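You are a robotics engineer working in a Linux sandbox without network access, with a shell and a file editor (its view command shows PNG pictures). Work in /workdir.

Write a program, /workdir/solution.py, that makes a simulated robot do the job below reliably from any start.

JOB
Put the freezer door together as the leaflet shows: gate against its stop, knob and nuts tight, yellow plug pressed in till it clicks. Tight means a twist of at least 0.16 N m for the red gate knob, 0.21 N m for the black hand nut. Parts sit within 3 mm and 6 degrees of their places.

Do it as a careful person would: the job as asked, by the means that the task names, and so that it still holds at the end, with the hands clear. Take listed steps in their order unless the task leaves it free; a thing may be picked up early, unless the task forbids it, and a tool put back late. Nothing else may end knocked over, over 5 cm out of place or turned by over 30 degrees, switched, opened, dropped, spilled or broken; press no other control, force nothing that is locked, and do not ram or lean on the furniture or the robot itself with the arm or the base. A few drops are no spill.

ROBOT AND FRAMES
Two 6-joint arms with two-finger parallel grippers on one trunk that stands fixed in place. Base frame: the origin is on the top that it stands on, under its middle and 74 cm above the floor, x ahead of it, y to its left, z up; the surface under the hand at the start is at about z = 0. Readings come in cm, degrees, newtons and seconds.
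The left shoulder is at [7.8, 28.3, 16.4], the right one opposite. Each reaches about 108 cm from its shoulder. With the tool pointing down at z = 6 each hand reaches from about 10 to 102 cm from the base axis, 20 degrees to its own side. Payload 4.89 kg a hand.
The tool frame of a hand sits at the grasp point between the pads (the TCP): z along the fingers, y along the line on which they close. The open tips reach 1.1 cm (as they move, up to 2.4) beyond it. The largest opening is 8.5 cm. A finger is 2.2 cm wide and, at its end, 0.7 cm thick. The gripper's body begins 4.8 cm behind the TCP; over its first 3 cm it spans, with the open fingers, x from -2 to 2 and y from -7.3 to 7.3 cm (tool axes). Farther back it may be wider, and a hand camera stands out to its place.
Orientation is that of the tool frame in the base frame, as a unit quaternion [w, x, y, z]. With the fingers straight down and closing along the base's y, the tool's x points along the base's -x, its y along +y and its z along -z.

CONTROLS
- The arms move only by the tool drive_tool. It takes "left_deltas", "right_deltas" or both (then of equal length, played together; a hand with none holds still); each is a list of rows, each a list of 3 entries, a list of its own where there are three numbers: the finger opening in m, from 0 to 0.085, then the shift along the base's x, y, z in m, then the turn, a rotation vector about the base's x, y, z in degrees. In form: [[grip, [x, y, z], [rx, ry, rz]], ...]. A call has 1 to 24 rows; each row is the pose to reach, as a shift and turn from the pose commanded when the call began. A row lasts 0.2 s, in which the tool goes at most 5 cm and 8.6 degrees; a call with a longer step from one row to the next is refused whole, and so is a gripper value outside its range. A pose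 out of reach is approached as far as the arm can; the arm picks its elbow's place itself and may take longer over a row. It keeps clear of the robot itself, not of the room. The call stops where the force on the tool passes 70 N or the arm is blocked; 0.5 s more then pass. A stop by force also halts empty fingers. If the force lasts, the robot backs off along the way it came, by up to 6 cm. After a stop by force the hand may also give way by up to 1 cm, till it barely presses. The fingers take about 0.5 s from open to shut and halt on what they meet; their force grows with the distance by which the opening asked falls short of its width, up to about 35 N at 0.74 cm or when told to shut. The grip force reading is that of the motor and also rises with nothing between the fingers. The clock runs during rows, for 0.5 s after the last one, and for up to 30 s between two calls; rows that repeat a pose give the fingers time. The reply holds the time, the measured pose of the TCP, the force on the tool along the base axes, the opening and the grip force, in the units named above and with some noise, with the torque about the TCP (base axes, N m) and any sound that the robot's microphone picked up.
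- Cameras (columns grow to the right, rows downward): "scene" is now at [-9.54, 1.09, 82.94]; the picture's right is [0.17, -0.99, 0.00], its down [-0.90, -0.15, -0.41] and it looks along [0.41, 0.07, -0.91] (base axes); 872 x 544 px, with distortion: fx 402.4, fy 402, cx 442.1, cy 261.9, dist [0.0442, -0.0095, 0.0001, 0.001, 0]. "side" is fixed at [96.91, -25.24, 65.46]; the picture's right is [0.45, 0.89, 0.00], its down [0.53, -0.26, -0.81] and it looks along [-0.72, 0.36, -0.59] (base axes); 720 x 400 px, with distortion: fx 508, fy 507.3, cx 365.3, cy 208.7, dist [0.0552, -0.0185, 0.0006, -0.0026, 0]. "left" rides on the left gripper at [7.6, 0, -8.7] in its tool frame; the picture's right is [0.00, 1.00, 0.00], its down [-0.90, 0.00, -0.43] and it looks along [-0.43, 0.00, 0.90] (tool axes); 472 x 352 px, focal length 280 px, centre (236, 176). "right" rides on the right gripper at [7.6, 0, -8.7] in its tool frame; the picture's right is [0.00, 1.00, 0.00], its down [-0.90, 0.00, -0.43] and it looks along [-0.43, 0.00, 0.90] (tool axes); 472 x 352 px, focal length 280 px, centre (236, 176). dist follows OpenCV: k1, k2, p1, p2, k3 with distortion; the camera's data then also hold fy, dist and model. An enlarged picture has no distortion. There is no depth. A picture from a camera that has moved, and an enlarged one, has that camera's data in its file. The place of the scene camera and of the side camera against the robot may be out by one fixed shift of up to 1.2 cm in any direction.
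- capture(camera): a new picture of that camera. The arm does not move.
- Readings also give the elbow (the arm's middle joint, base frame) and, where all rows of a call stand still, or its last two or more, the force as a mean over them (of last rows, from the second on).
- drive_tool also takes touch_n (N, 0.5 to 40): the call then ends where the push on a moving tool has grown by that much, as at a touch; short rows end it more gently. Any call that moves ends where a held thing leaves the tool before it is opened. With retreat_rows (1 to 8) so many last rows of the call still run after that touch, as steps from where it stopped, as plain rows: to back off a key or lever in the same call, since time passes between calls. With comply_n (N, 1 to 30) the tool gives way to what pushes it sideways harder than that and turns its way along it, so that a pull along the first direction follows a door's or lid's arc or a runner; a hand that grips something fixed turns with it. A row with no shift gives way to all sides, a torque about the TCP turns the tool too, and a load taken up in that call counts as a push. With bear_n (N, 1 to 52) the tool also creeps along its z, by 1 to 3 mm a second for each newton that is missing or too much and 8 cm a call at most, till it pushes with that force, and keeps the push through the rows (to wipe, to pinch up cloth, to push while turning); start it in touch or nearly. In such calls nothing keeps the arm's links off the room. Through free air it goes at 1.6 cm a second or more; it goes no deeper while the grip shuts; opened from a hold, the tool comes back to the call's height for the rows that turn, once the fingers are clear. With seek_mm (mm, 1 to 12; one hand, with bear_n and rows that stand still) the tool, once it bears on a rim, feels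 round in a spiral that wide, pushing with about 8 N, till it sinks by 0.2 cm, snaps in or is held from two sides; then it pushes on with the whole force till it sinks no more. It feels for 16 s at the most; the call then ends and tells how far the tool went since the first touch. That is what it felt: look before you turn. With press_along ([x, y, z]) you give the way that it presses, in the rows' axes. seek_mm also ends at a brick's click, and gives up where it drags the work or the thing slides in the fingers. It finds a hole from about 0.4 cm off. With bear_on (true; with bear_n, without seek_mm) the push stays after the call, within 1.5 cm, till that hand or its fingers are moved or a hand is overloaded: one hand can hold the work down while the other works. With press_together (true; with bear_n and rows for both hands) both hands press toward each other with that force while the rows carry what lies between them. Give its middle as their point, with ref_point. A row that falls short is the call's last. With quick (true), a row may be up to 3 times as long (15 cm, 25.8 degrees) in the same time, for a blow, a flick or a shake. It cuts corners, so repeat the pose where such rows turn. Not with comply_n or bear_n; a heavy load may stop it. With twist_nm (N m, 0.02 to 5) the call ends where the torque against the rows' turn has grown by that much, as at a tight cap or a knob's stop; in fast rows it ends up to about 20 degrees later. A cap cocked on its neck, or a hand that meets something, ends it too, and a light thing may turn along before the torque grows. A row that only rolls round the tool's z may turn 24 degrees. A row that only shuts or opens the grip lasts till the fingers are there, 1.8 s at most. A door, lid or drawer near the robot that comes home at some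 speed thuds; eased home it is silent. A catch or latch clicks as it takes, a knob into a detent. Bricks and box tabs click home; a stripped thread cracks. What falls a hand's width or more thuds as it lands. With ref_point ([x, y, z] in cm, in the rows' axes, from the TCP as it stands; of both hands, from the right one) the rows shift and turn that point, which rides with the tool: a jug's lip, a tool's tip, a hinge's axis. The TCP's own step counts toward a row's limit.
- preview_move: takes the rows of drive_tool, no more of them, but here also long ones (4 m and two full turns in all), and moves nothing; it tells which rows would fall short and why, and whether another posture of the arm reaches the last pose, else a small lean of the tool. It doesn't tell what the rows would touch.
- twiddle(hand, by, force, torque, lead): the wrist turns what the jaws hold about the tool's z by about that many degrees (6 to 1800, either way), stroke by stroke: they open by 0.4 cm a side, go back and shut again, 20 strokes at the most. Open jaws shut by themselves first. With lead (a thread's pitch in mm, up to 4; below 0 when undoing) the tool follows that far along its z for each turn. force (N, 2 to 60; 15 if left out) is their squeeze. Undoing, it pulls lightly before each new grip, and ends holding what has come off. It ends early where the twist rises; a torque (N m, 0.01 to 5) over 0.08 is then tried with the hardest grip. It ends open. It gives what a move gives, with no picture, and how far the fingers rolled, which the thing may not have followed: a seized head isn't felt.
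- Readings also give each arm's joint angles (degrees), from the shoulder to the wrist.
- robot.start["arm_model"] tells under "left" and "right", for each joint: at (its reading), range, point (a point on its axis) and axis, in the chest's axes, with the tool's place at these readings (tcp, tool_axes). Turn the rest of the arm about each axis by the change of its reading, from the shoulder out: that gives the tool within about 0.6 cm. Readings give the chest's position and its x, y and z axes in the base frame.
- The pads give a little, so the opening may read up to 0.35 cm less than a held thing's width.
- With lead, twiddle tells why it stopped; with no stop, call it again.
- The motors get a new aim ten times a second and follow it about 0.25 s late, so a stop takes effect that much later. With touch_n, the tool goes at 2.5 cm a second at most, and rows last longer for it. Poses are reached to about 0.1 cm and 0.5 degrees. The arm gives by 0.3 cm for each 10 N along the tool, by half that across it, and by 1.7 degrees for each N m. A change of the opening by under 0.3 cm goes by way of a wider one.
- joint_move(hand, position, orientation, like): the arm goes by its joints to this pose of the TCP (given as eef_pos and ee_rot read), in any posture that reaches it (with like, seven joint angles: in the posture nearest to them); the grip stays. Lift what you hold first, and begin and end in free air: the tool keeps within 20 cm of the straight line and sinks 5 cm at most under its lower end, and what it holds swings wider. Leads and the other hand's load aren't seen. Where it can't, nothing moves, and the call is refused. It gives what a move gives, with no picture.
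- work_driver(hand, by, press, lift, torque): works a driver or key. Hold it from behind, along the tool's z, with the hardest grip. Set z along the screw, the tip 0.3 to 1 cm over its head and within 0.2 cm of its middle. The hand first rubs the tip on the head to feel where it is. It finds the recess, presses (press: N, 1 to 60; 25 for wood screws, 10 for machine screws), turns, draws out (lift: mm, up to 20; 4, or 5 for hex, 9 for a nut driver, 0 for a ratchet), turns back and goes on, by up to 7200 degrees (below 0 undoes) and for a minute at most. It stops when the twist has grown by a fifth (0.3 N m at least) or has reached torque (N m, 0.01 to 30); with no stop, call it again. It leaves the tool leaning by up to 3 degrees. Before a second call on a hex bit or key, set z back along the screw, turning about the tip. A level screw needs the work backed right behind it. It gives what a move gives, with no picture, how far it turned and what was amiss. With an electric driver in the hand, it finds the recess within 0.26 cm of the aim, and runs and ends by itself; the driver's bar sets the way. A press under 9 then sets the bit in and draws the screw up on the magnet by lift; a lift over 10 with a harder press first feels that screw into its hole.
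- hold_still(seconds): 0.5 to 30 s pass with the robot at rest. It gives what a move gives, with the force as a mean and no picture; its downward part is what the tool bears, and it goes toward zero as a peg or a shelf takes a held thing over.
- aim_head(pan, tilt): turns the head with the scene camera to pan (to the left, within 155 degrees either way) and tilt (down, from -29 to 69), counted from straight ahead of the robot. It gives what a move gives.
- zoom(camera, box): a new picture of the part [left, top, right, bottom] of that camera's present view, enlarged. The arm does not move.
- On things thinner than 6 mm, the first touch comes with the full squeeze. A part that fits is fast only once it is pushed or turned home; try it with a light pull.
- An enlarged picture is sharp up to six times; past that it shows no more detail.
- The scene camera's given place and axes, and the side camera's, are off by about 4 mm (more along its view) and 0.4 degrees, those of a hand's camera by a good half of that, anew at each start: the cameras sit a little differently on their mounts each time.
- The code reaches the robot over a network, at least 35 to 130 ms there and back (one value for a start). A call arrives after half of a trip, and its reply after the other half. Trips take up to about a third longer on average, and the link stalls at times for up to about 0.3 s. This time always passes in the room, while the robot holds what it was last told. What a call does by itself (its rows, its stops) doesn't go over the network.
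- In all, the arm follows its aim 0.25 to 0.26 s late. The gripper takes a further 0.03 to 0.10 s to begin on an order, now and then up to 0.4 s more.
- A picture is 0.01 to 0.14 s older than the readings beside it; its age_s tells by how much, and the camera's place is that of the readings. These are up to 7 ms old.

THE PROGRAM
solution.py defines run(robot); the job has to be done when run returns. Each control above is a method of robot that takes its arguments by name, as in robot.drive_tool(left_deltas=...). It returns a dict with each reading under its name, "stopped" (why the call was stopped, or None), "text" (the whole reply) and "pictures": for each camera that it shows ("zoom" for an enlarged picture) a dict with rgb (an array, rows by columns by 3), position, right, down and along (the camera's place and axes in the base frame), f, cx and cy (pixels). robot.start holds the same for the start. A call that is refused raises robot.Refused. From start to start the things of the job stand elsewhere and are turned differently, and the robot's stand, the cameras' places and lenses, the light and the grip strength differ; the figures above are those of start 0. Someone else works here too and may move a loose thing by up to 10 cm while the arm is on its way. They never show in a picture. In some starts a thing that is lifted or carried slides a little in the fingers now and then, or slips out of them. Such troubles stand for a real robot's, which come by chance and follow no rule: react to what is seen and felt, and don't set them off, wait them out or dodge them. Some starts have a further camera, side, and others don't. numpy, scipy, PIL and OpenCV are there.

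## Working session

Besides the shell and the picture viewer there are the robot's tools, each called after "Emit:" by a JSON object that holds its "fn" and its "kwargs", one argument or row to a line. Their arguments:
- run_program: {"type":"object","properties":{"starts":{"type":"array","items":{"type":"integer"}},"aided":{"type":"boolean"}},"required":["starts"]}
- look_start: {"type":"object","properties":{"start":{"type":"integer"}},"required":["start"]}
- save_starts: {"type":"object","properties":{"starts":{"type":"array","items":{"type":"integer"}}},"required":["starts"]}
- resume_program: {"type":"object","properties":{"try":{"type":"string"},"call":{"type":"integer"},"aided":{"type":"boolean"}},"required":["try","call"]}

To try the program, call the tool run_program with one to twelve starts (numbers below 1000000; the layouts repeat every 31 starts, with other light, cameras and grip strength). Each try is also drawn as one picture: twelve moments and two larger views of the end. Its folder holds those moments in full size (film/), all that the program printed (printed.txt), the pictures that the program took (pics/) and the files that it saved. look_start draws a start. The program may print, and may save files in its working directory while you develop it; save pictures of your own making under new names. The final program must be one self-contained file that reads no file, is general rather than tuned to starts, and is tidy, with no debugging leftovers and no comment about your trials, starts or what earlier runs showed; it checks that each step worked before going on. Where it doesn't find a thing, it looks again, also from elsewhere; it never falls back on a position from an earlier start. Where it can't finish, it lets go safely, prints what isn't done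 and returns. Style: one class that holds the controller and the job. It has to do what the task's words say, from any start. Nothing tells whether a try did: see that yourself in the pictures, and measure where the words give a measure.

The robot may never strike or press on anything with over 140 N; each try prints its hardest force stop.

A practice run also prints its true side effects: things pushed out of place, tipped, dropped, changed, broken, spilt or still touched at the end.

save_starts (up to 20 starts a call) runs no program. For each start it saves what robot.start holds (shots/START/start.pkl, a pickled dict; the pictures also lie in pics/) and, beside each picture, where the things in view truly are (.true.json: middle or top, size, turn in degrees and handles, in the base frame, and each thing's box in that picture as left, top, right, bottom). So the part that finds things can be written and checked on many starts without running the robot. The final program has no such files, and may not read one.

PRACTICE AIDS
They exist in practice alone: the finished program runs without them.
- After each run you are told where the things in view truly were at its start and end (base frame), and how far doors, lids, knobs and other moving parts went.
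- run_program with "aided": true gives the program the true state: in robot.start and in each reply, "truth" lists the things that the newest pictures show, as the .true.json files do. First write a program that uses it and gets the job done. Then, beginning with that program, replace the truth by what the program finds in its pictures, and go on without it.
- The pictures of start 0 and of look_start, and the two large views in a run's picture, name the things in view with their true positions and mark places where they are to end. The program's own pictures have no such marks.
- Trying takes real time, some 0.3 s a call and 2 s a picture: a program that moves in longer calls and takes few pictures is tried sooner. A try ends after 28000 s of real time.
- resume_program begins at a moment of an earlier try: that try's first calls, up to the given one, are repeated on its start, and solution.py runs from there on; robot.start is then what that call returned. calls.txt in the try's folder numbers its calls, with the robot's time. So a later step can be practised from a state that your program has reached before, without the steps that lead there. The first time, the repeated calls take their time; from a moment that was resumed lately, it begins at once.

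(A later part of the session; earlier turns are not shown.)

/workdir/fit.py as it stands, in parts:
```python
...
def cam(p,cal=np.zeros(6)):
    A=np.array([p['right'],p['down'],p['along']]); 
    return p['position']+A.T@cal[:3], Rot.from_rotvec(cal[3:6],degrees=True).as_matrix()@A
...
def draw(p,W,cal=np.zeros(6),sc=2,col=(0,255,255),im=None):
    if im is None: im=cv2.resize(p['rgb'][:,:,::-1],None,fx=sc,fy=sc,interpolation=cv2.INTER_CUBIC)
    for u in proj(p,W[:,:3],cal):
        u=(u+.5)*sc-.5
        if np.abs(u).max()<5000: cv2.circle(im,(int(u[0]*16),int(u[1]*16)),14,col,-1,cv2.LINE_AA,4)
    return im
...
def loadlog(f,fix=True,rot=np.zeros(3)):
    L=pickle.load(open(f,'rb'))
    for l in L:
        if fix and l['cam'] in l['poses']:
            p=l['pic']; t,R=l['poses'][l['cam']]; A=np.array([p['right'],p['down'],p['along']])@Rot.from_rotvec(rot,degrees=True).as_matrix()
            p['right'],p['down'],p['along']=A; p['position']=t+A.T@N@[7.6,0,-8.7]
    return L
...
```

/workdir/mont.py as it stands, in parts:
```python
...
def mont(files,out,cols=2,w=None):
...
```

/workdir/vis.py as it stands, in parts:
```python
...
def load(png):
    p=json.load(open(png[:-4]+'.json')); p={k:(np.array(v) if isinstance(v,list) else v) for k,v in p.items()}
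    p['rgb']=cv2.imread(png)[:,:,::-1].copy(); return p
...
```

View /tmp/m.png

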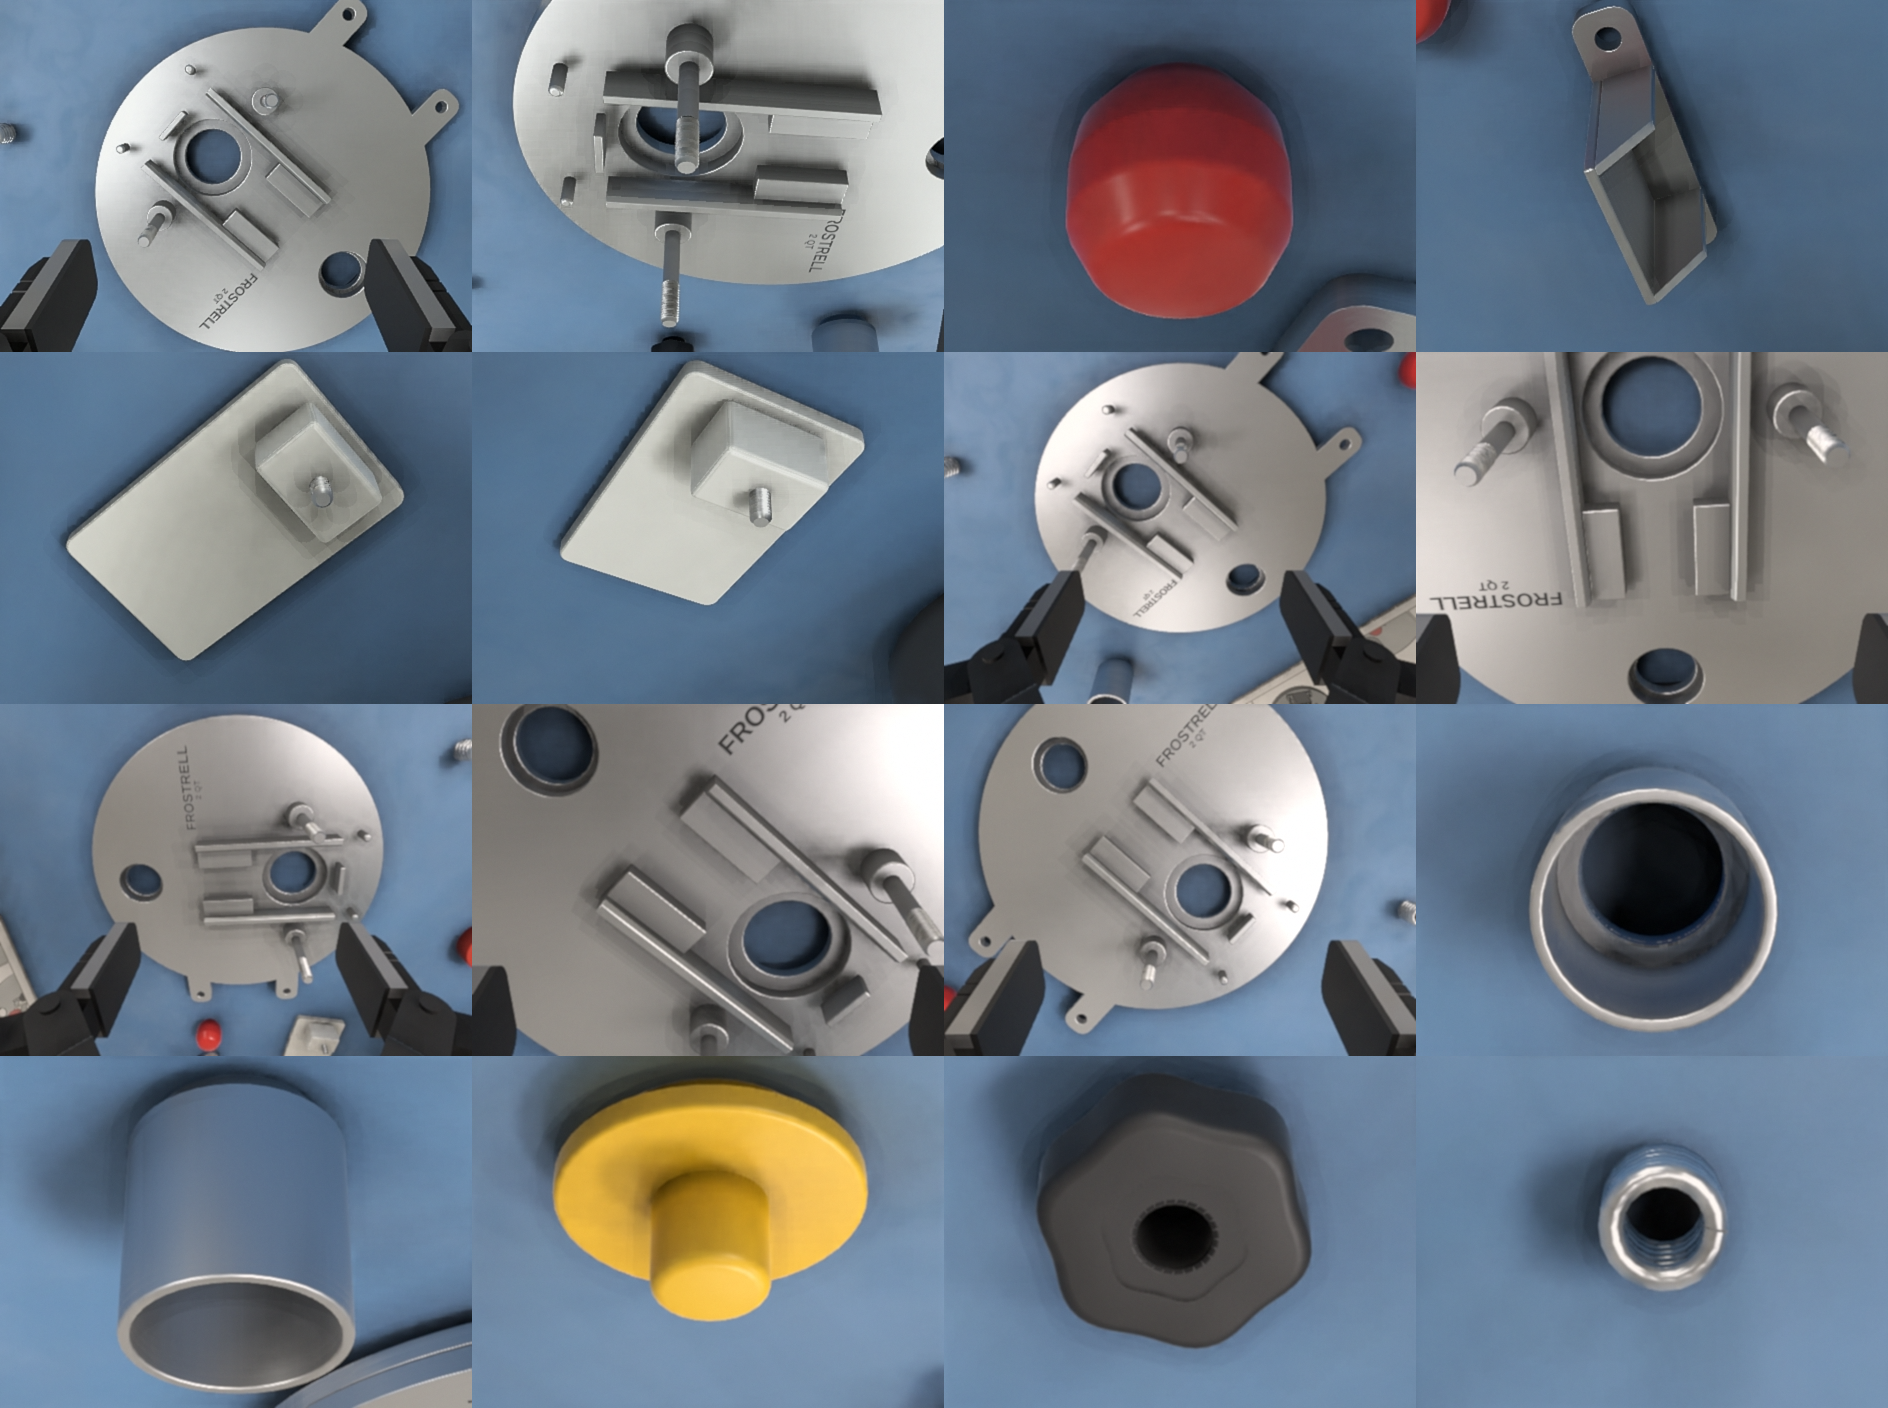

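```bash
cd /workdir && cat > src/00_head.py <<'EOF'
"""Assembles the freezer door as its leaflet shows. Lengths are in cm, angles in degrees, poses are 4 x 4."""
from itertools import islice, product
from types import SimpleNamespace as Record

import cv2
import numpy as np
from numpy.linalg import inv, norm
from scipy.ndimage import gaussian_filter1d
from scipy.spatial.transform import Rotation

HANDS = ("left", "right")
OTHER = {"left": "right", "right": "left"}
SIDE = {"left": 1.0, "right": -1.0}
UP = np.array([0.0, 0.0, 1.0])

# The arms: base axis, shoulder height, link lengths, and the wrist's offsets.
BASE_X, BASE_Y, SHOULDER_Z = 6.0, 42.0, 16.4
UPPER_ARM, FOREARM, WRIST_OUT, WRIST_ASIDE, TOOL_LENGTH = 42.5, 39.2, 10.0, 13.4, 24.2
TOOL_DOWN = np.diag([-1.0, 1.0, -1.0])
MAX_ROLL = 155.0

# A hand camera's nominal pose (right, down, along, place) in the tool frame.
HAND_CAMERA = np.array([[0.0, -0.9026, -0.4305, 7.6], [1.0, 0.0, 0.0, 0.0], [0.0, -0.4305, 0.9026, -8.7], [0, 0, 0, 1]])

# The leaflet's board.
LEAFLET_HALF_WIDTH, LEAFLET_LENGTH, LEAFLET_SLOPE = 21.0, 30.0, 62.0


# ---------------------------------------------------------------------- poses

def spin(vector):
    return Rotation.from_rotvec(vector, degrees=True).as_matrix()


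def rotvec(matrix):
    return Rotation.from_matrix(matrix).as_rotvec(degrees=True)


def about_z(angle):
    return spin(np.multiply.outer(angle, UP))


def wrap(angle, period=360.0):
    return (angle + period / 2) % period - period / 2


def unit(vector):
    return vector / np.maximum(norm(vector, axis=-1, keepdims=True), 1e-12)


def frame(position=(0.0, 0.0, 0.0), axes=np.eye(3)):
    pose = np.zeros(np.broadcast_shapes(np.shape(position)[:-1], np.shape(axes)[:-2]) + (4, 4))
    pose[..., :3, :3], pose[..., :3, 3], pose[..., 3, 3] = axes, position, 1.0
    return pose


def place(pose, points):
    return points @ pose[:3, :3].T + pose[:3, 3]


def raised(pose, height):
    return frame(np.multiply.outer(height, UP)) @ pose


def yaw_of(pose):
    """The turn about the vertical, by the y axis, which stays level in a tool that leans."""
    return np.degrees(np.arctan2(-pose[0, 1], pose[1, 1]))


def tilt_of(pose):
    return np.degrees(np.arccos(np.clip(pose[2, 2], -1.0, 1.0)))


def tool_axes(yaw, lean=0.0):
    """The tool pointing down, its camera looking toward yaw; lean swings the fingers that way too."""
    return about_z(yaw) @ spin([0.0, -lean, 0.0]) @ TOOL_DOWN


def tip_reach(opening):
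    """How far the fingertips reach beyond the TCP."""
    return 2.4 - 1.3 * (opening / 8.5) ** 2.5

EOF
cat > src/05_shapes.py <<'EOF'

# ---------------------------------------------------------------------- shapes

def solid(rings, spacing=0.25):
    """The faces of a body given as a closed loop of rings, and points along their edges."""
    onward = np.roll(rings, -1, 0)
    corners = np.stack([rings, np.roll(rings, -1, 1), np.roll(onward, -1, 1), onward], 2)
    normals = unit(np.cross(corners[:, :, 2] - corners[:, :, 0], corners[:, :, 3] - corners[:, :, 1]))
    starts = np.concatenate([rings, rings]).reshape(-1, 3)
    spans = np.concatenate([corners[:, :, 1], onward]).reshape(-1, 3) - starts
    sides = np.concatenate([np.stack([normals, np.roll(normals, 1, axis)], 2) for axis in (0, 1)]).reshape(-1, 2, 3)
    counts = np.ceil(norm(spans, axis=1) / spacing - 0.2).astype(int)
    edge = np.repeat(np.arange(len(counts)), counts)
    share = (np.arange(len(edge)) - np.repeat(np.cumsum(counts) - counts, counts) + 0.5) / counts[edge]
    broad = norm(np.cross(corners[:, :, 2] - corners[:, :, 0], corners[:, :, 3] - corners[:, :, 1]), axis=2) > 0.01
    return dict(points=starts[edge] + share[:, None] * spans[edge], tangents=unit(spans[edge]), sides=sides[edge],
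                corners=corners[broad], normals=normals[broad])


def turned(profile, at=(0.0, 0.0), count=24, lobes=0.0, spacing=0.25):
    """A body of revolution, from its (radius, height) profile; lobes flutes what lies beyond a radius of 1.2."""
    radius, height = np.array(profile, float).T[:, :, None]
    angle = np.arange(count) * 2 * np.pi / count
    radius = np.maximum(radius, 0.001) - lobes * (radius > 1.2) * np.cos(6 * angle)
    return solid(np.stack([at[0] + radius * np.cos(angle), at[1] + radius * np.sin(angle), height + 0 * angle], 2), spacing)


def pin(x, y, radius, bottom, top, count=16):
    return turned([(0, bottom), (radius, bottom), (radius, top), (0, top)], (x, y), count)


def block(x0, x1, y0, y1, bottom, top, corner=0.0, slope=0.0, spacing=0.25):
    """A box, with rounded upright corners or with a top that falls along y."""
    angle = np.radians(np.arange(4)[:, None] * 90.0 + (np.linspace(0, 90, 5) if corner else [0.0]))
    x = (np.array([x1 - corner, x0 + corner, x0 + corner, x1 - corner])[:, None] + corner * np.cos(angle)).ravel()
    y = (np.array([y1 - corner, y1 - corner, y0 + corner, y0 + corner])[:, None] + corner * np.sin(angle)).ravel()
    lower, upper = np.c_[x, y, bottom + 0 * x], np.c_[x, y, top - slope * (y - y0)]
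    inner = [ring.mean(0) + 0.001 * (ring - ring.mean(0)) for ring in (lower, upper)]
    return solid(np.array([inner[0], lower, upper, inner[1]]), spacing)


def shape(*solids, pose=np.eye(4)):
    joined = {key: np.concatenate([part[key] for part in solids]) @ pose[:3, :3].T for key in solids[0]}
    body = Record(**joined)
    body.points, body.corners = body.points + pose[:3, 3], body.corners + pose[:3, 3]
    body.sharp = (body.sides[:, 0] * body.sides[:, 1]).sum(1) < 0.6
    body.middle = (body.points.min(0) + body.points.max(0)) / 2
    body.radius = norm(body.points - body.middle, axis=1).max()
    return body


def both(make):
    return [make(side) for side in (1.0, -1.0)]


def strip(side, inner, outer, *rest, **options):
    return block(*sorted([side * inner, side * outer]), *rest, **options)


# The plate's frame has its origin on the bench under the disc's middle; the lugs point along -x, the filler along +y.
STUD_X, PORT_Y, FILLER_Y, PIN_X, PIN_Y, GATE_Y, KNOB_Y = 5.3, -4.8, 8.2, 3.5, -9.8, -3.5, 3.2
PLATE_TOP = 1.7

SHAPES = {
    "plate": shape(turned([(0, 1.69), (12.0, 1.69), (12.0, 1.7), (0, 1.7)], count=120, spacing=0.7),
                   pin(0, PORT_Y, 2.72, 1.69, 1.75, 32), pin(0, FILLER_Y, 1.82, 1.69, 1.75, 32),
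                   *both(lambda s: block(-14.31, -11.6, 4.5 * s - 1.1, 4.5 * s + 1.1, 1.69, 1.7, corner=0.7)),
                   *both(lambda s: pin(-13.2, 4.5 * s, 0.35, 1.69, 1.75, 10)),
                   *both(lambda s: strip(s, 2.97, 3.56, -8.0, 3.0, 3.12, 3.13, spacing=1.0)),
                   *both(lambda s: pin(STUD_X * s, PORT_Y, 0.38, 3.2, 8.0, 10)),
                   *both(lambda s: pin(PIN_X * s, PIN_Y, 0.29, 3.04, 3.05, 8))),
    "leaflet": shape(block(0.0, LEAFLET_LENGTH, -LEAFLET_HALF_WIDTH, LEAFLET_HALF_WIDTH, -0.01, 0.0, spacing=1.0),
                     pose=frame(axes=spin([0.0, -LEAFLET_SLOPE, 0.0]))),
    "seal": shape(turned([(2.03, 0), (2.63, 0), (2.63, 1.57), (2.03, 1.57)], count=36)),
    "gate": shape(block(-2.9, 2.9, -4.6, 4.6, 0.0, 0.57, corner=0.35), block(-1.6, 1.6, 2.1, 4.3, 0.5, 2.58),
                  pin(0, KNOB_Y, 0.28, 2.5, 3.6, 12)),
    "knob": shape(turned([(0.3, 0), (1.0, 0), (1.45, 1.0), (1.45, 2.0), (1.13, 2.8), (0.9, 2.9), (0, 2.9), (0, 1), (0.3, 1)])),
    "bar": shape(block(-6.58, 6.58, -1.09, 1.09, 0.0, 1.2, corner=0.8), *both(lambda s: pin(STUD_X * s, 0, 0.476, -0.05, 1.25))),
    "spring": shape(turned([(0.49, 0), (0.71, 0), (0.71, 1.95), (0.49, 1.95)], count=20)),
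    "nut": shape(turned([(0.435, 0), (0.75, 0), (0.75, 0.6), (1.525, 0.6), (1.525, 1.72), (0.435, 1.78)], count=36, lobes=0.08)),
    "chute": shape(block(-4.41, 4.41, -0.9, 0.9, 0.0, 0.59, corner=0.6), block(-2.4, 2.4, -0.9, -0.6, 0.5, 4.97),
                   *both(lambda s: strip(s, 2.1, 2.4, -0.6, 0.9, 0.5, 4.9, slope=0.73)),
                   *both(lambda s: pin(PIN_X * s, 0, 0.36, -0.05, 0.64, 12))),
    "neck": shape(turned([(1.5, 0), (1.75, 0), (1.75, 0.63), (2.14, 0.63), (2.14, 4.83), (1.92, 4.83), (1.92, 1.0), (1.5, 0.9)],
                         count=36)),
    "plug": shape(turned([(0, 0), (1.85, 0), (1.85, 0.7), (2.4, 0.7), (2.4, 1.07), (0.9, 1.07), (0.9, 2.62), (0, 2.65)], count=36)),
}


def hand_boxes(opening):
    """Boxes (low and high corner, tool frame) that cover the +y finger's pad, backing and knuckle, and half the palm."""
    tip, half = tip_reach(opening), opening / 2
    return np.array([[[-1.1, half, tip - 3.8], [1.1, half + 0.7, tip]],
                     [[-1.1, half, tip - 4.4], [1.1, half + 1.4, tip - 0.7]],
                     [[-1.8, half + 0.1, tip - 6.5], [1.8, half + 3.1, tip - 4.2]],
                     [[-2.0, 0.0, -8.5], [2.0, 6.2 + 0.13 * opening, -4.8]]])


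def outline(body, eye):
    """Which of a shape's edge points show as edges from the eye, both in the shape's frame."""
    facing = np.einsum("ijk,ik->ij", body.sides, eye - body.points) > 0
    edges = np.flatnonzero((facing[:, 0] != facing[:, 1]) | (body.sharp & facing[:, 0]))
    front = (body.normals * (eye - body.corners[:, 0])).sum(1) > 0
    rays, normals = body.corners[front] - eye, body.normals[front]
    sight = body.points[edges] - eye
    covered = (sight @ np.cross(rays, np.roll(rays, -1, 1)).reshape(-1, 3).T).reshape(len(edges), -1, 4).max(2) < 0
    behind = sight @ normals.T - (rays[:, 0] * normals).sum(1) < -0.03
    return edges[~(covered & behind).any(1)]

EOF
cat > t_shapes.py <<'EOF'
import pickle,time
exec(open('src/00_head.py').read()+open('src/05_shapes.py').read())
import fit, mont
for k,b in SHAPES.items(): print(k,len(b.points),len(b.corners),b.middle.round(2),round(b.radius,2))
g,cal=pickle.load(open('cal1.pkl','rb'))
L=fit.loadlog('runs/005_start0/log.pkl',True,np.array([-.04,-.1,-.07]))
P=dict(plate=(32.156,14.613,-87.14),gate=(23.00,38.17,170.8),chute=(38.23,42.65,39.0),bar=(12.76,-28.18,-138.7),neck=(40.46,-4.46,0),plug=(44.42,-17.16,0),nut=(29.40,-8.43,-105.8),spring=(15.53,-2.75,0),knob=(35.5,34.75,0))
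ims=[];cnt={}
for l in L[::-1]:
    k=l['tag']
    if k not in P: continue
    cnt[k]=cnt.get(k,0)+1
    if cnt[k] not in ((1,3) if k not in('knob','chute') else (1,2,3)): continue
    T=frame([*P[k][:2],0],about_z(P[k][2])); C,A=fit.cam(l['pic'],cal[l['cam']]); t=time.time()
    e=outline(SHAPES[k],place(inv(T),C)); t=time.time()-t
    ims.append(fit.draw(l['pic'],place(T,SHAPES[k].points[e]),cal[l['cam']],sc=1)); print(k,len(e),'%.1f ms'%(t*1e3),end='; ')
mont.mont(ims,'/tmp/m.png',4)
EOF
python3 t_shapes.py
```

```text
plate 7816 816 [-1.16  0.    4.84] 14.41
leaflet 496 12 [ 7.05  0.   13.24] 25.52
seal 1008 144 [0.   0.   0.78] 2.74
gate 1604 110 [0.  0.  1.8] 5.6
knob 1032 192 [0.   0.   1.45] 1.76
bar 2000 158 [0.  0.  0.6] 6.61
spring 440 80 [0.   0.   0.98] 1.2
nut 1128 216 [0.   0.   0.89] 1.78
chute 1948 174 [0.   0.   2.46] 5.05
neck 2160 288 [0.   0.   2.42] 3.22
plug 1872 252 [0.   0.   1.32] 2.47
bar 238 1.9 ms; bar 238 1.6 ms; spring 66 0.4 ms; spring 65 0.3 ms; nut 105 0.9 ms; nut 99 1.0 ms; plug 187 2.2 ms; plug 174 2.1 ms; neck 236 4.0 ms; neck 256 3.7 ms; plate 628 17.1 ms; plate 627 12.3 ms; gate 274 1.2 ms; gate 250 1.1 ms; chute 303 2.5 ms; chute 300 2.7 ms; chute 320 2.7 ms; knob 56 0.7 ms; knob 56 0.6 ms; knob 59 0.6 ms; 
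```

View /tmp/m.png

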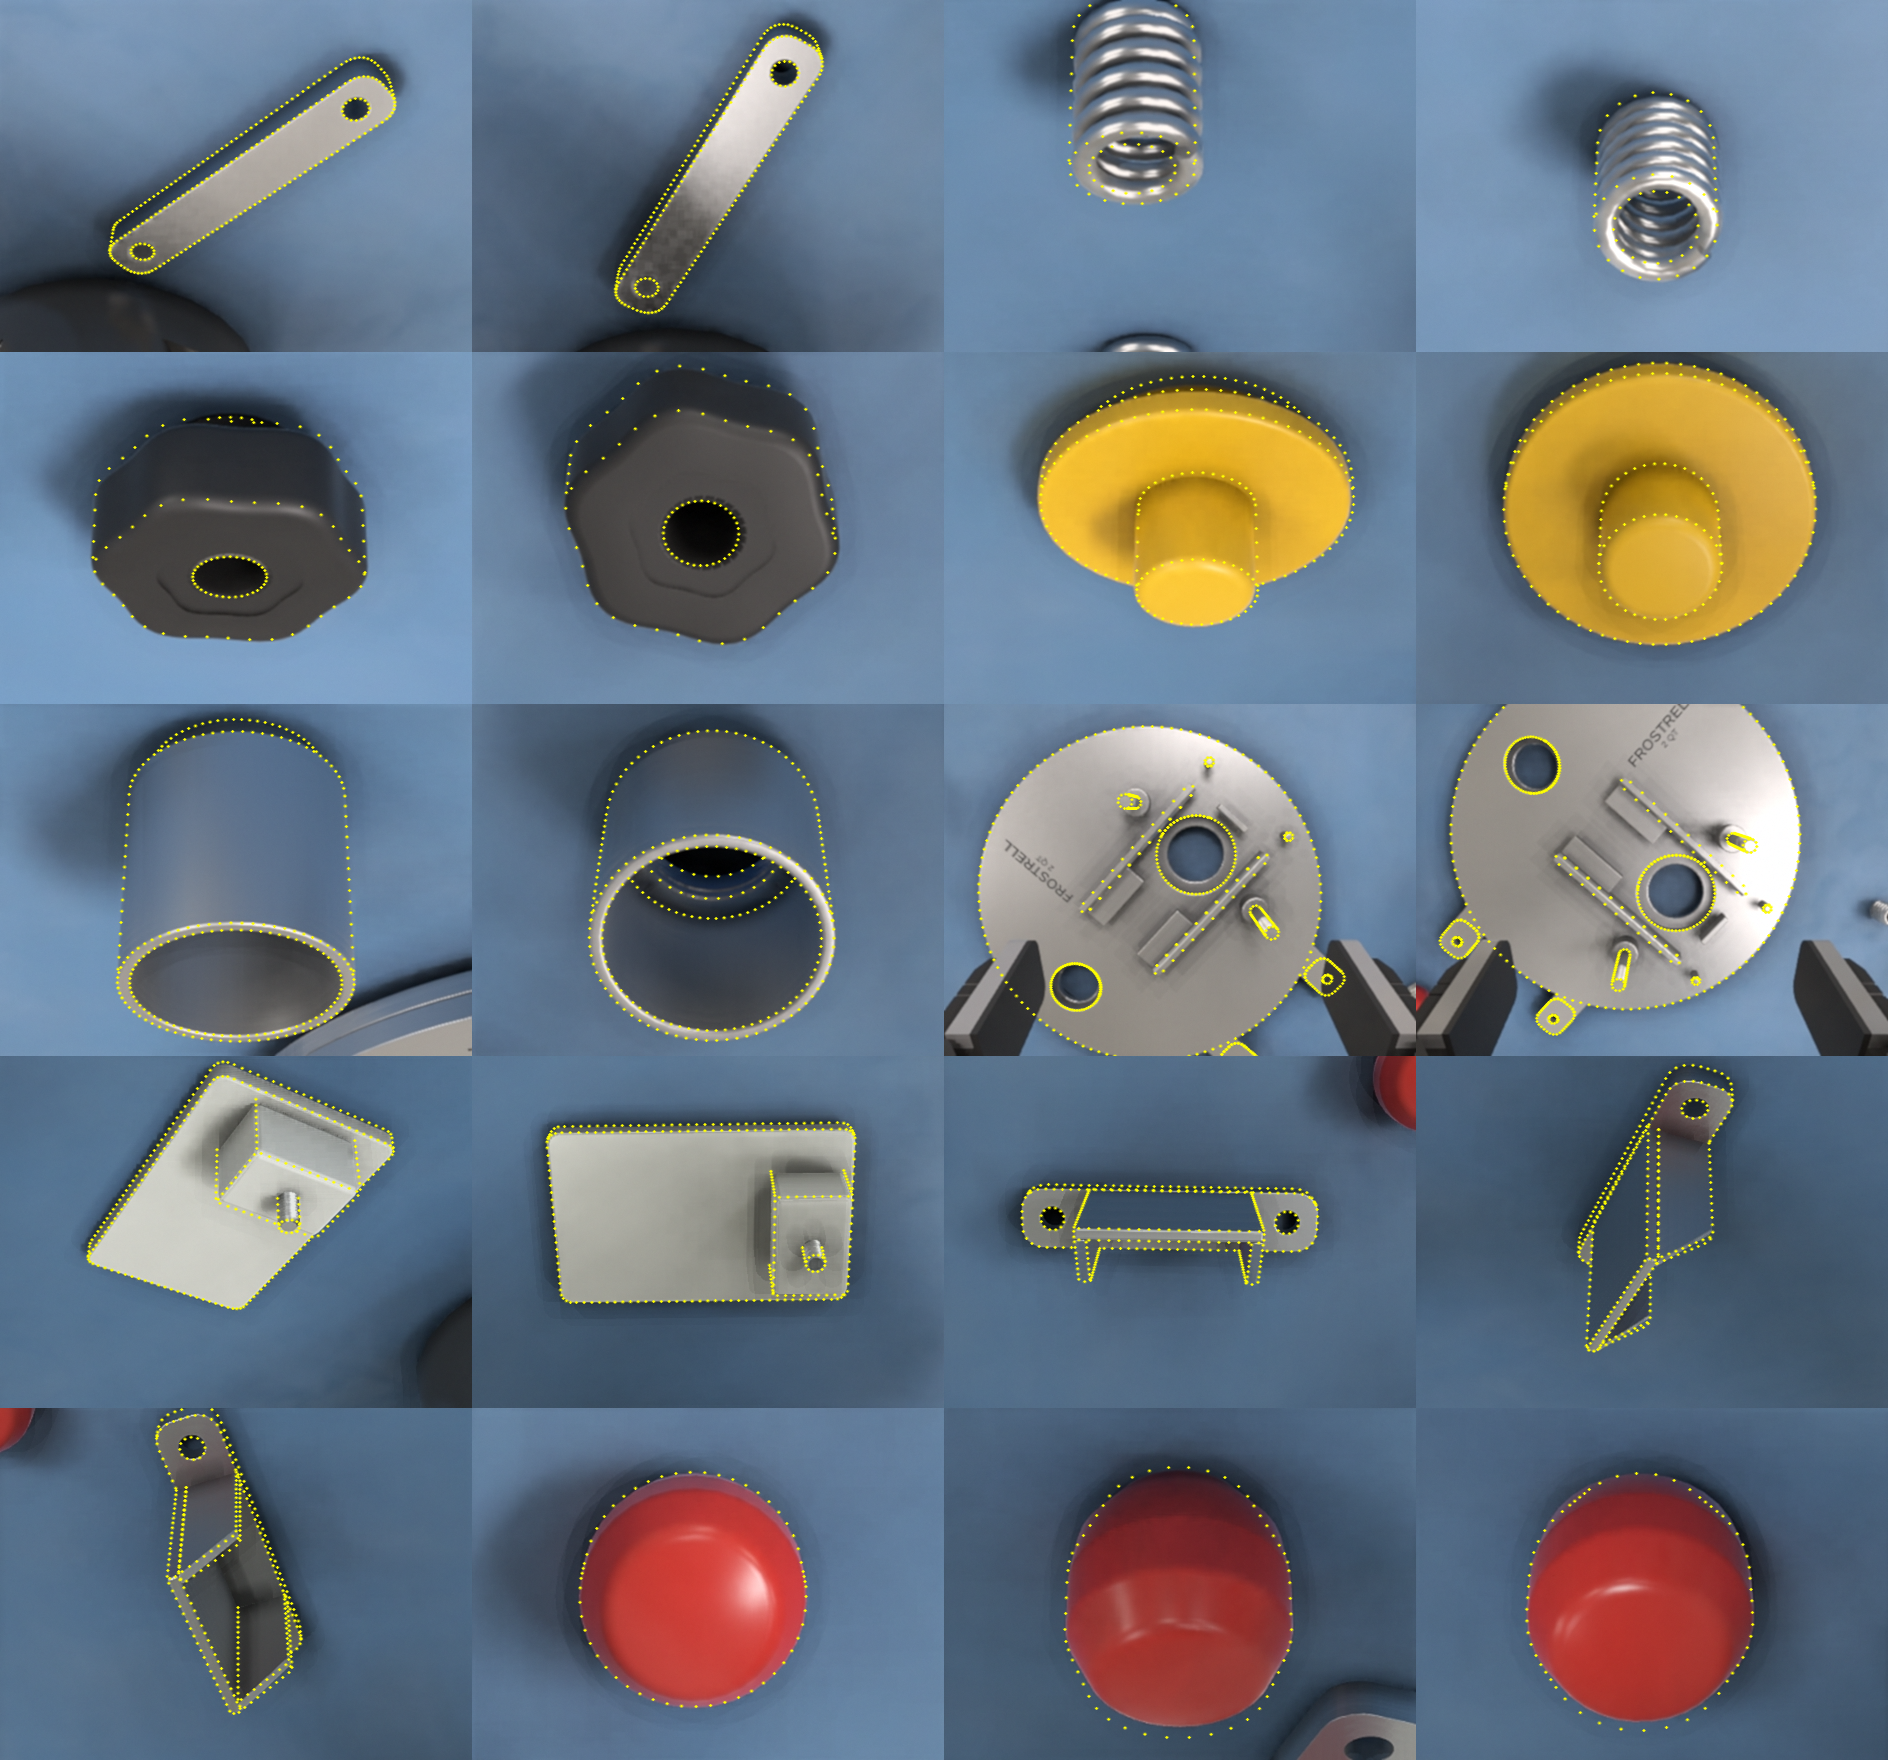

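```bash
cd /workdir && python3 - <<'EOF'
s=open('src/05_shapes.py').read()
a=s.index('def shape('); b=s.index('def both(')
s=s[:a]+'''def shape(*solids, pose=np.eye(4)):
    """Joins solids. cloud holds all of their points, points only those that can show as an edge."""
    points, tangents, sides, corners, normals = (np.concatenate(part) @ pose[:3, :3].T for part in zip(*solids))
    points, corners = points + pose[:3, 3], corners + pose[:3, 3]
    evenness = (sides[:, 0] * sides[:, 1]).sum(1)
    bent, sharp = evenness < 0.9995, evenness < 0.6
    middle = (points.min(0) + points.max(0)) / 2
    return Record(cloud=points, points=points[bent], tangents=tangents[bent], sides=sides[bent], sharp=sharp[bent],
                  skin=points[~sharp], skin_normals=sides[~sharp, 0], corners=corners, normals=normals,
                  middle=middle, radius=norm(points - middle, axis=1).max())


'''+s[b:]
s=s.replace('''    return dict(points=starts[edge] + share[:, None] * spans[edge], tangents=unit(spans[edge]), sides=sides[edge],
                corners=corners[broad], normals=normals[broad])''','''    return starts[edge] + share[:, None] * spans[edge], unit(spans[edge]), sides[edge], corners[broad], normals[broad]''')
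s=s.replace("4.5 * s + 1.1, 1.69, 1.7, corner=0.7)","4.5 * s + 1.1, 1.65, 1.66, corner=0.7)")
s=s.replace("""                   *both(lambda s: pin(STUD_X * s, PORT_Y, 0.38, 3.2, 8.0, 10)),""","""                   *both(lambda s: strip(s, 1.52, 2.97, -1.2, 3.0, 2.55, 2.56, spacing=0.7)),
                   block(-1.2, 1.2, -8.4, -8.1, 3.09, 3.1, spacing=0.7),
                   *both(lambda s: pin(STUD_X * s, PORT_Y, 0.38, 3.2, 8.0, 10)),""")
s=s.replace("(1.0, 0), (1.45, 1.0), (1.45, 2.0), (1.13, 2.8), (0.9, 2.9)","(1.05, 0), (1.46, 0.9), (1.46, 1.95), (1.07, 2.75), (0.8, 2.9)")
s=s.replace("(0, 0), (1.85, 0), (1.85, 0.7)","(0, 0), (1.6, 0), (1.85, 0.7)")
open('src/05_shapes.py','w').write(s)
EOF
cat > src/06_parts.py <<'EOF'

# ---------------------------------------------------------------------- parts

def holds(spots, yaws, width, opening, tip, depth):
    """Ways to grip an upright part: where, at which yaws, how wide it is there, and the heights of tip and contact."""
    return [Record(spot=np.array([*spot, depth]), yaw=yaw, width=width, opening=opening, tip=tip)
            for spot, yaw in product(spots, yaws)]


AROUND = np.arange(0.0, 360.0, 30.0)

# colour; period: the turn after which it looks the same (0 if round); turns: those that it may be seated with.
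PARTS = {
    "plate": Record(colour="grey", period=360.0),
    "leaflet": Record(colour="white", period=360.0),
    "seal": Record(colour="red", period=0.0, turns=AROUND,
                   holds=[way for yaw in AROUND
                          for way in holds([2.18 * about_z(yaw)[:2, 1]], [yaw, yaw + 180], 0.9, 2.4, 0.92, 1.4)]),
    "gate": Record(colour="white", period=360.0, turns=[0.0],
                   holds=holds([(0, KNOB_Y)], [90, 270], 3.2, 4.6, 0.85, 1.8) + holds([(0, KNOB_Y)], [0, 180], 2.2, 3.6, 0.85, 1.8)),
    "knob": Record(colour="red", period=0.0, turns=AROUND, holds=holds([(0, 0)], AROUND, 2.9, 4.2, 0.45, 1.45)),
    "bar": Record(colour="grey", period=180.0, turns=[0.0, 180.0], holds=holds([(0, 0)], [0, 180], 2.2, 3.6, 0.35, 0.8)),
    "spring": Record(colour="grey", period=0.0, turns=AROUND, holds=holds([(0, 0)], AROUND, 1.44, 2.8, 0.45, 1.2)),
    "nut": Record(colour="black", period=60.0, turns=AROUND, holds=holds([(0, 0)], AROUND, 3.15, 4.5, 0.45, 1.2)),
    "chute": Record(colour="grey", period=360.0, turns=[0.0],
                    holds=holds([(0, -0.75)], [0, 180], 0.3, 1.8, 2.2, 3.6) + holds([(0, -0.2)], [90, 270], 4.8, 6.2, 1.9, 3.2)),
    "neck": Record(colour="grey", period=0.0, turns=AROUND, holds=holds([(0, 0)], AROUND, 4.26, 5.7, 1.6, 3.0)),
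    "plug": Record(colour="yellow", period=0.0, turns=AROUND, holds=holds([(0, 0)], AROUND, 1.78, 3.2, 1.3, 2.0)),
}

EOF
cat > src/07_pictures.py <<'EOF'

# ---------------------------------------------------------------------- pictures

def project(picture, points):
    seen = place(inv(picture.pose), points)
    return picture.centre + picture.f * seen[..., :2] / np.maximum(seen[..., 2:], 1.0)


def ground(picture, pixels, height):
    """Where the rays through these pixels meet a level plane."""
    rays = np.c_[(pixels - picture.centre) / picture.f, np.ones(len(pixels))] @ picture.pose[:3, :3].T
    eye = picture.pose[:3, 3]
    return eye + rays * (height - eye[2]) / np.minimum(rays[:, 2:], -1e-3)


def cover(picture, mask, points):
    """Marks the hull of these points in a mask of the picture's size."""
    points = points[place(inv(picture.pose), points)[:, 2] > 1.5]
    if len(points) > 2:
        hull = cv2.convexHull(np.clip(project(picture, points), -20000, 20000).round().astype(np.int32))
        cv2.fillConvexPoly(mask, hull, 1)


def ramp(value, low, high):
    return np.clip((value - low) / (high - low), 0.0, 1.0)


def layers(picture, level):
    """The picture, halved so many times, as maps: how well an edge of each direction fits, and each colour."""
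    if level not in picture.layers:
        rgb, blocked = picture.rgb.astype(np.float32), picture.blocked[::2 ** level, ::2 ** level] > 0
        for _ in range(level):
            rgb = cv2.pyrDown(rgb)
        tone = np.log(cv2.GaussianBlur(rgb, (0, 0), 0.7) + 8.0)
        red, green, blue = np.moveaxis(tone - picture.mat, 2, 0)
        warm, light = red - blue, (red + green + blue) / 3
        maps = {"red": ramp(red - green, 0.6, 0.9), "yellow": ramp(green - blue, 0.6, 0.9), "mat": ramp(np.abs(warm), 0.22, 0.12)}
        maps["grey"] = ramp(warm, 0.12, 0.28) * (1 - np.maximum(maps["red"], maps["yellow"]))
        maps["white"], maps["black"] = maps["grey"] * ramp(light, 0.1, 0.35), maps["grey"] * ramp(light, -0.15, -0.4)
        dx, dy = cv2.Sobel(tone, -1, 1, 0, scale=0.125), cv2.Sobel(tone, -1, 0, 1, scale=0.125)
        total, edges = (dx * dx + dy * dy).sum(2), []
        for angle in np.arange(8) * np.pi / 8:
            across = ((dx * np.float32(np.cos(angle)) + dy * np.float32(np.sin(angle))) ** 2).sum(2)
            edges.append(np.where(blocked, np.float32(UNSEEN), (across / (total + 0.05 ** 2)) ** 2))
        maps["edges"], maps["blocked"] = np.array(edges), blocked
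        picture.layers[level] = maps
    return picture.layers[level]

EOF
cat > t_wall.py <<'EOF'
import pickle
exec(open('src/00_head.py').read()+open('src/07_pictures.py').read())
W={}
for s in range(21):
    p=pickle.load(open(f'shots/{s}/start.pkl','rb'))['pictures']['scene']
    K=np.array([[p['f'],0,p['cx']-.5],[0,p['fy'],p['cy']-.5],[0,0,1]]); rgb=cv2.undistort(p['rgb'],K,np.array(p['dist']))
    pic=Record(pose=frame(p['position'],np.array([p['right'],p['down'],p['along']]).T),f=p['f'],centre=K[:2,2])
    X,Y=np.meshgrid(np.arange(-45,95.),np.arange(-100,100.),indexing='ij'); q=project(pic,np.stack([X,Y,0*X],2)).astype(np.float32)
    o=np.log(cv2.remap(rgb,q[...,0],q[...,1],cv2.INTER_LINEAR)+8.)
    mat=np.median(o[55:90,70:130].reshape(-1,3),0); d=o-mat; warm=d[...,0]-d[...,2]; g=d[...,1]-d[...,2]
    m=((abs(warm)<.15)&(abs(g)<.07)).astype(np.uint8); m=cv2.morphologyEx(m,cv2.MORPH_OPEN,np.ones((3,3)))
    n,lab,st,_=cv2.connectedComponentsWithStats(m); k=1+st[1:,4].argmax(); m=lab==k
    print(s,np.exp(mat).round()-8,Y[m].min(),Y[m].max(),X[m].min(),X[m].max()); W[s]=(Y[m].min(),Y[m].max())
pickle.dump(W,open('walls.pkl','wb'))
EOF
python3 t_wall.py
```

```text
0 [ 85. 106. 134.] -51.0 99.0 -8.0 85.0
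1 [ 78. 102. 122.] -100.0 95.0 -8.0 75.0
2 [106. 139. 172.] -81.0 65.0 -31.0 69.0
3 [ 83. 105. 124.] -100.0 60.0 -13.0 72.0
4 [ 93. 123. 147.] -61.0 99.0 -8.0 78.0
5 [ 81. 104. 133.] -100.0 17.0 -8.0 76.0
6 [ 95. 121. 139.] -100.0 99.0 -7.0 94.0
7 [ 77. 101. 126.] -82.0 99.0 -8.0 75.0
8 [ 72.  90. 108.] -100.0 -1.0 13.0 86.0
9 [ 89. 111. 133.] -100.0 79.0 -7.0 94.0
10 [ 69.  91. 114.] -92.0 99.0 -7.0 77.0
11 [ 80. 104. 128.] -71.0 72.0 -9.0 78.0
12 [ 79.  98. 113.] -88.0 78.0 -12.0 85.0
13 [ 74.  92. 112.] -92.0 91.0 -13.0 94.0
14 [ 96. 123. 151.] -76.0 88.0 -8.0 77.0
15 [ 72.  95. 117.] -100.0 13.0 -7.0 85.0
16 [ 72.  90. 106.] -84.0 99.0 -8.0 94.0
17 [ 73.  99. 118.] -60.0 -9.0 14.0 75.0
18 [ 71.  96. 115.] 50.0 99.0 27.0 81.0
19 [82. 86. 94.] -100.0 97.0 -12.0 71.0
20 [ 99. 131. 156.] -100.0 24.0 -7.0 78.0
```

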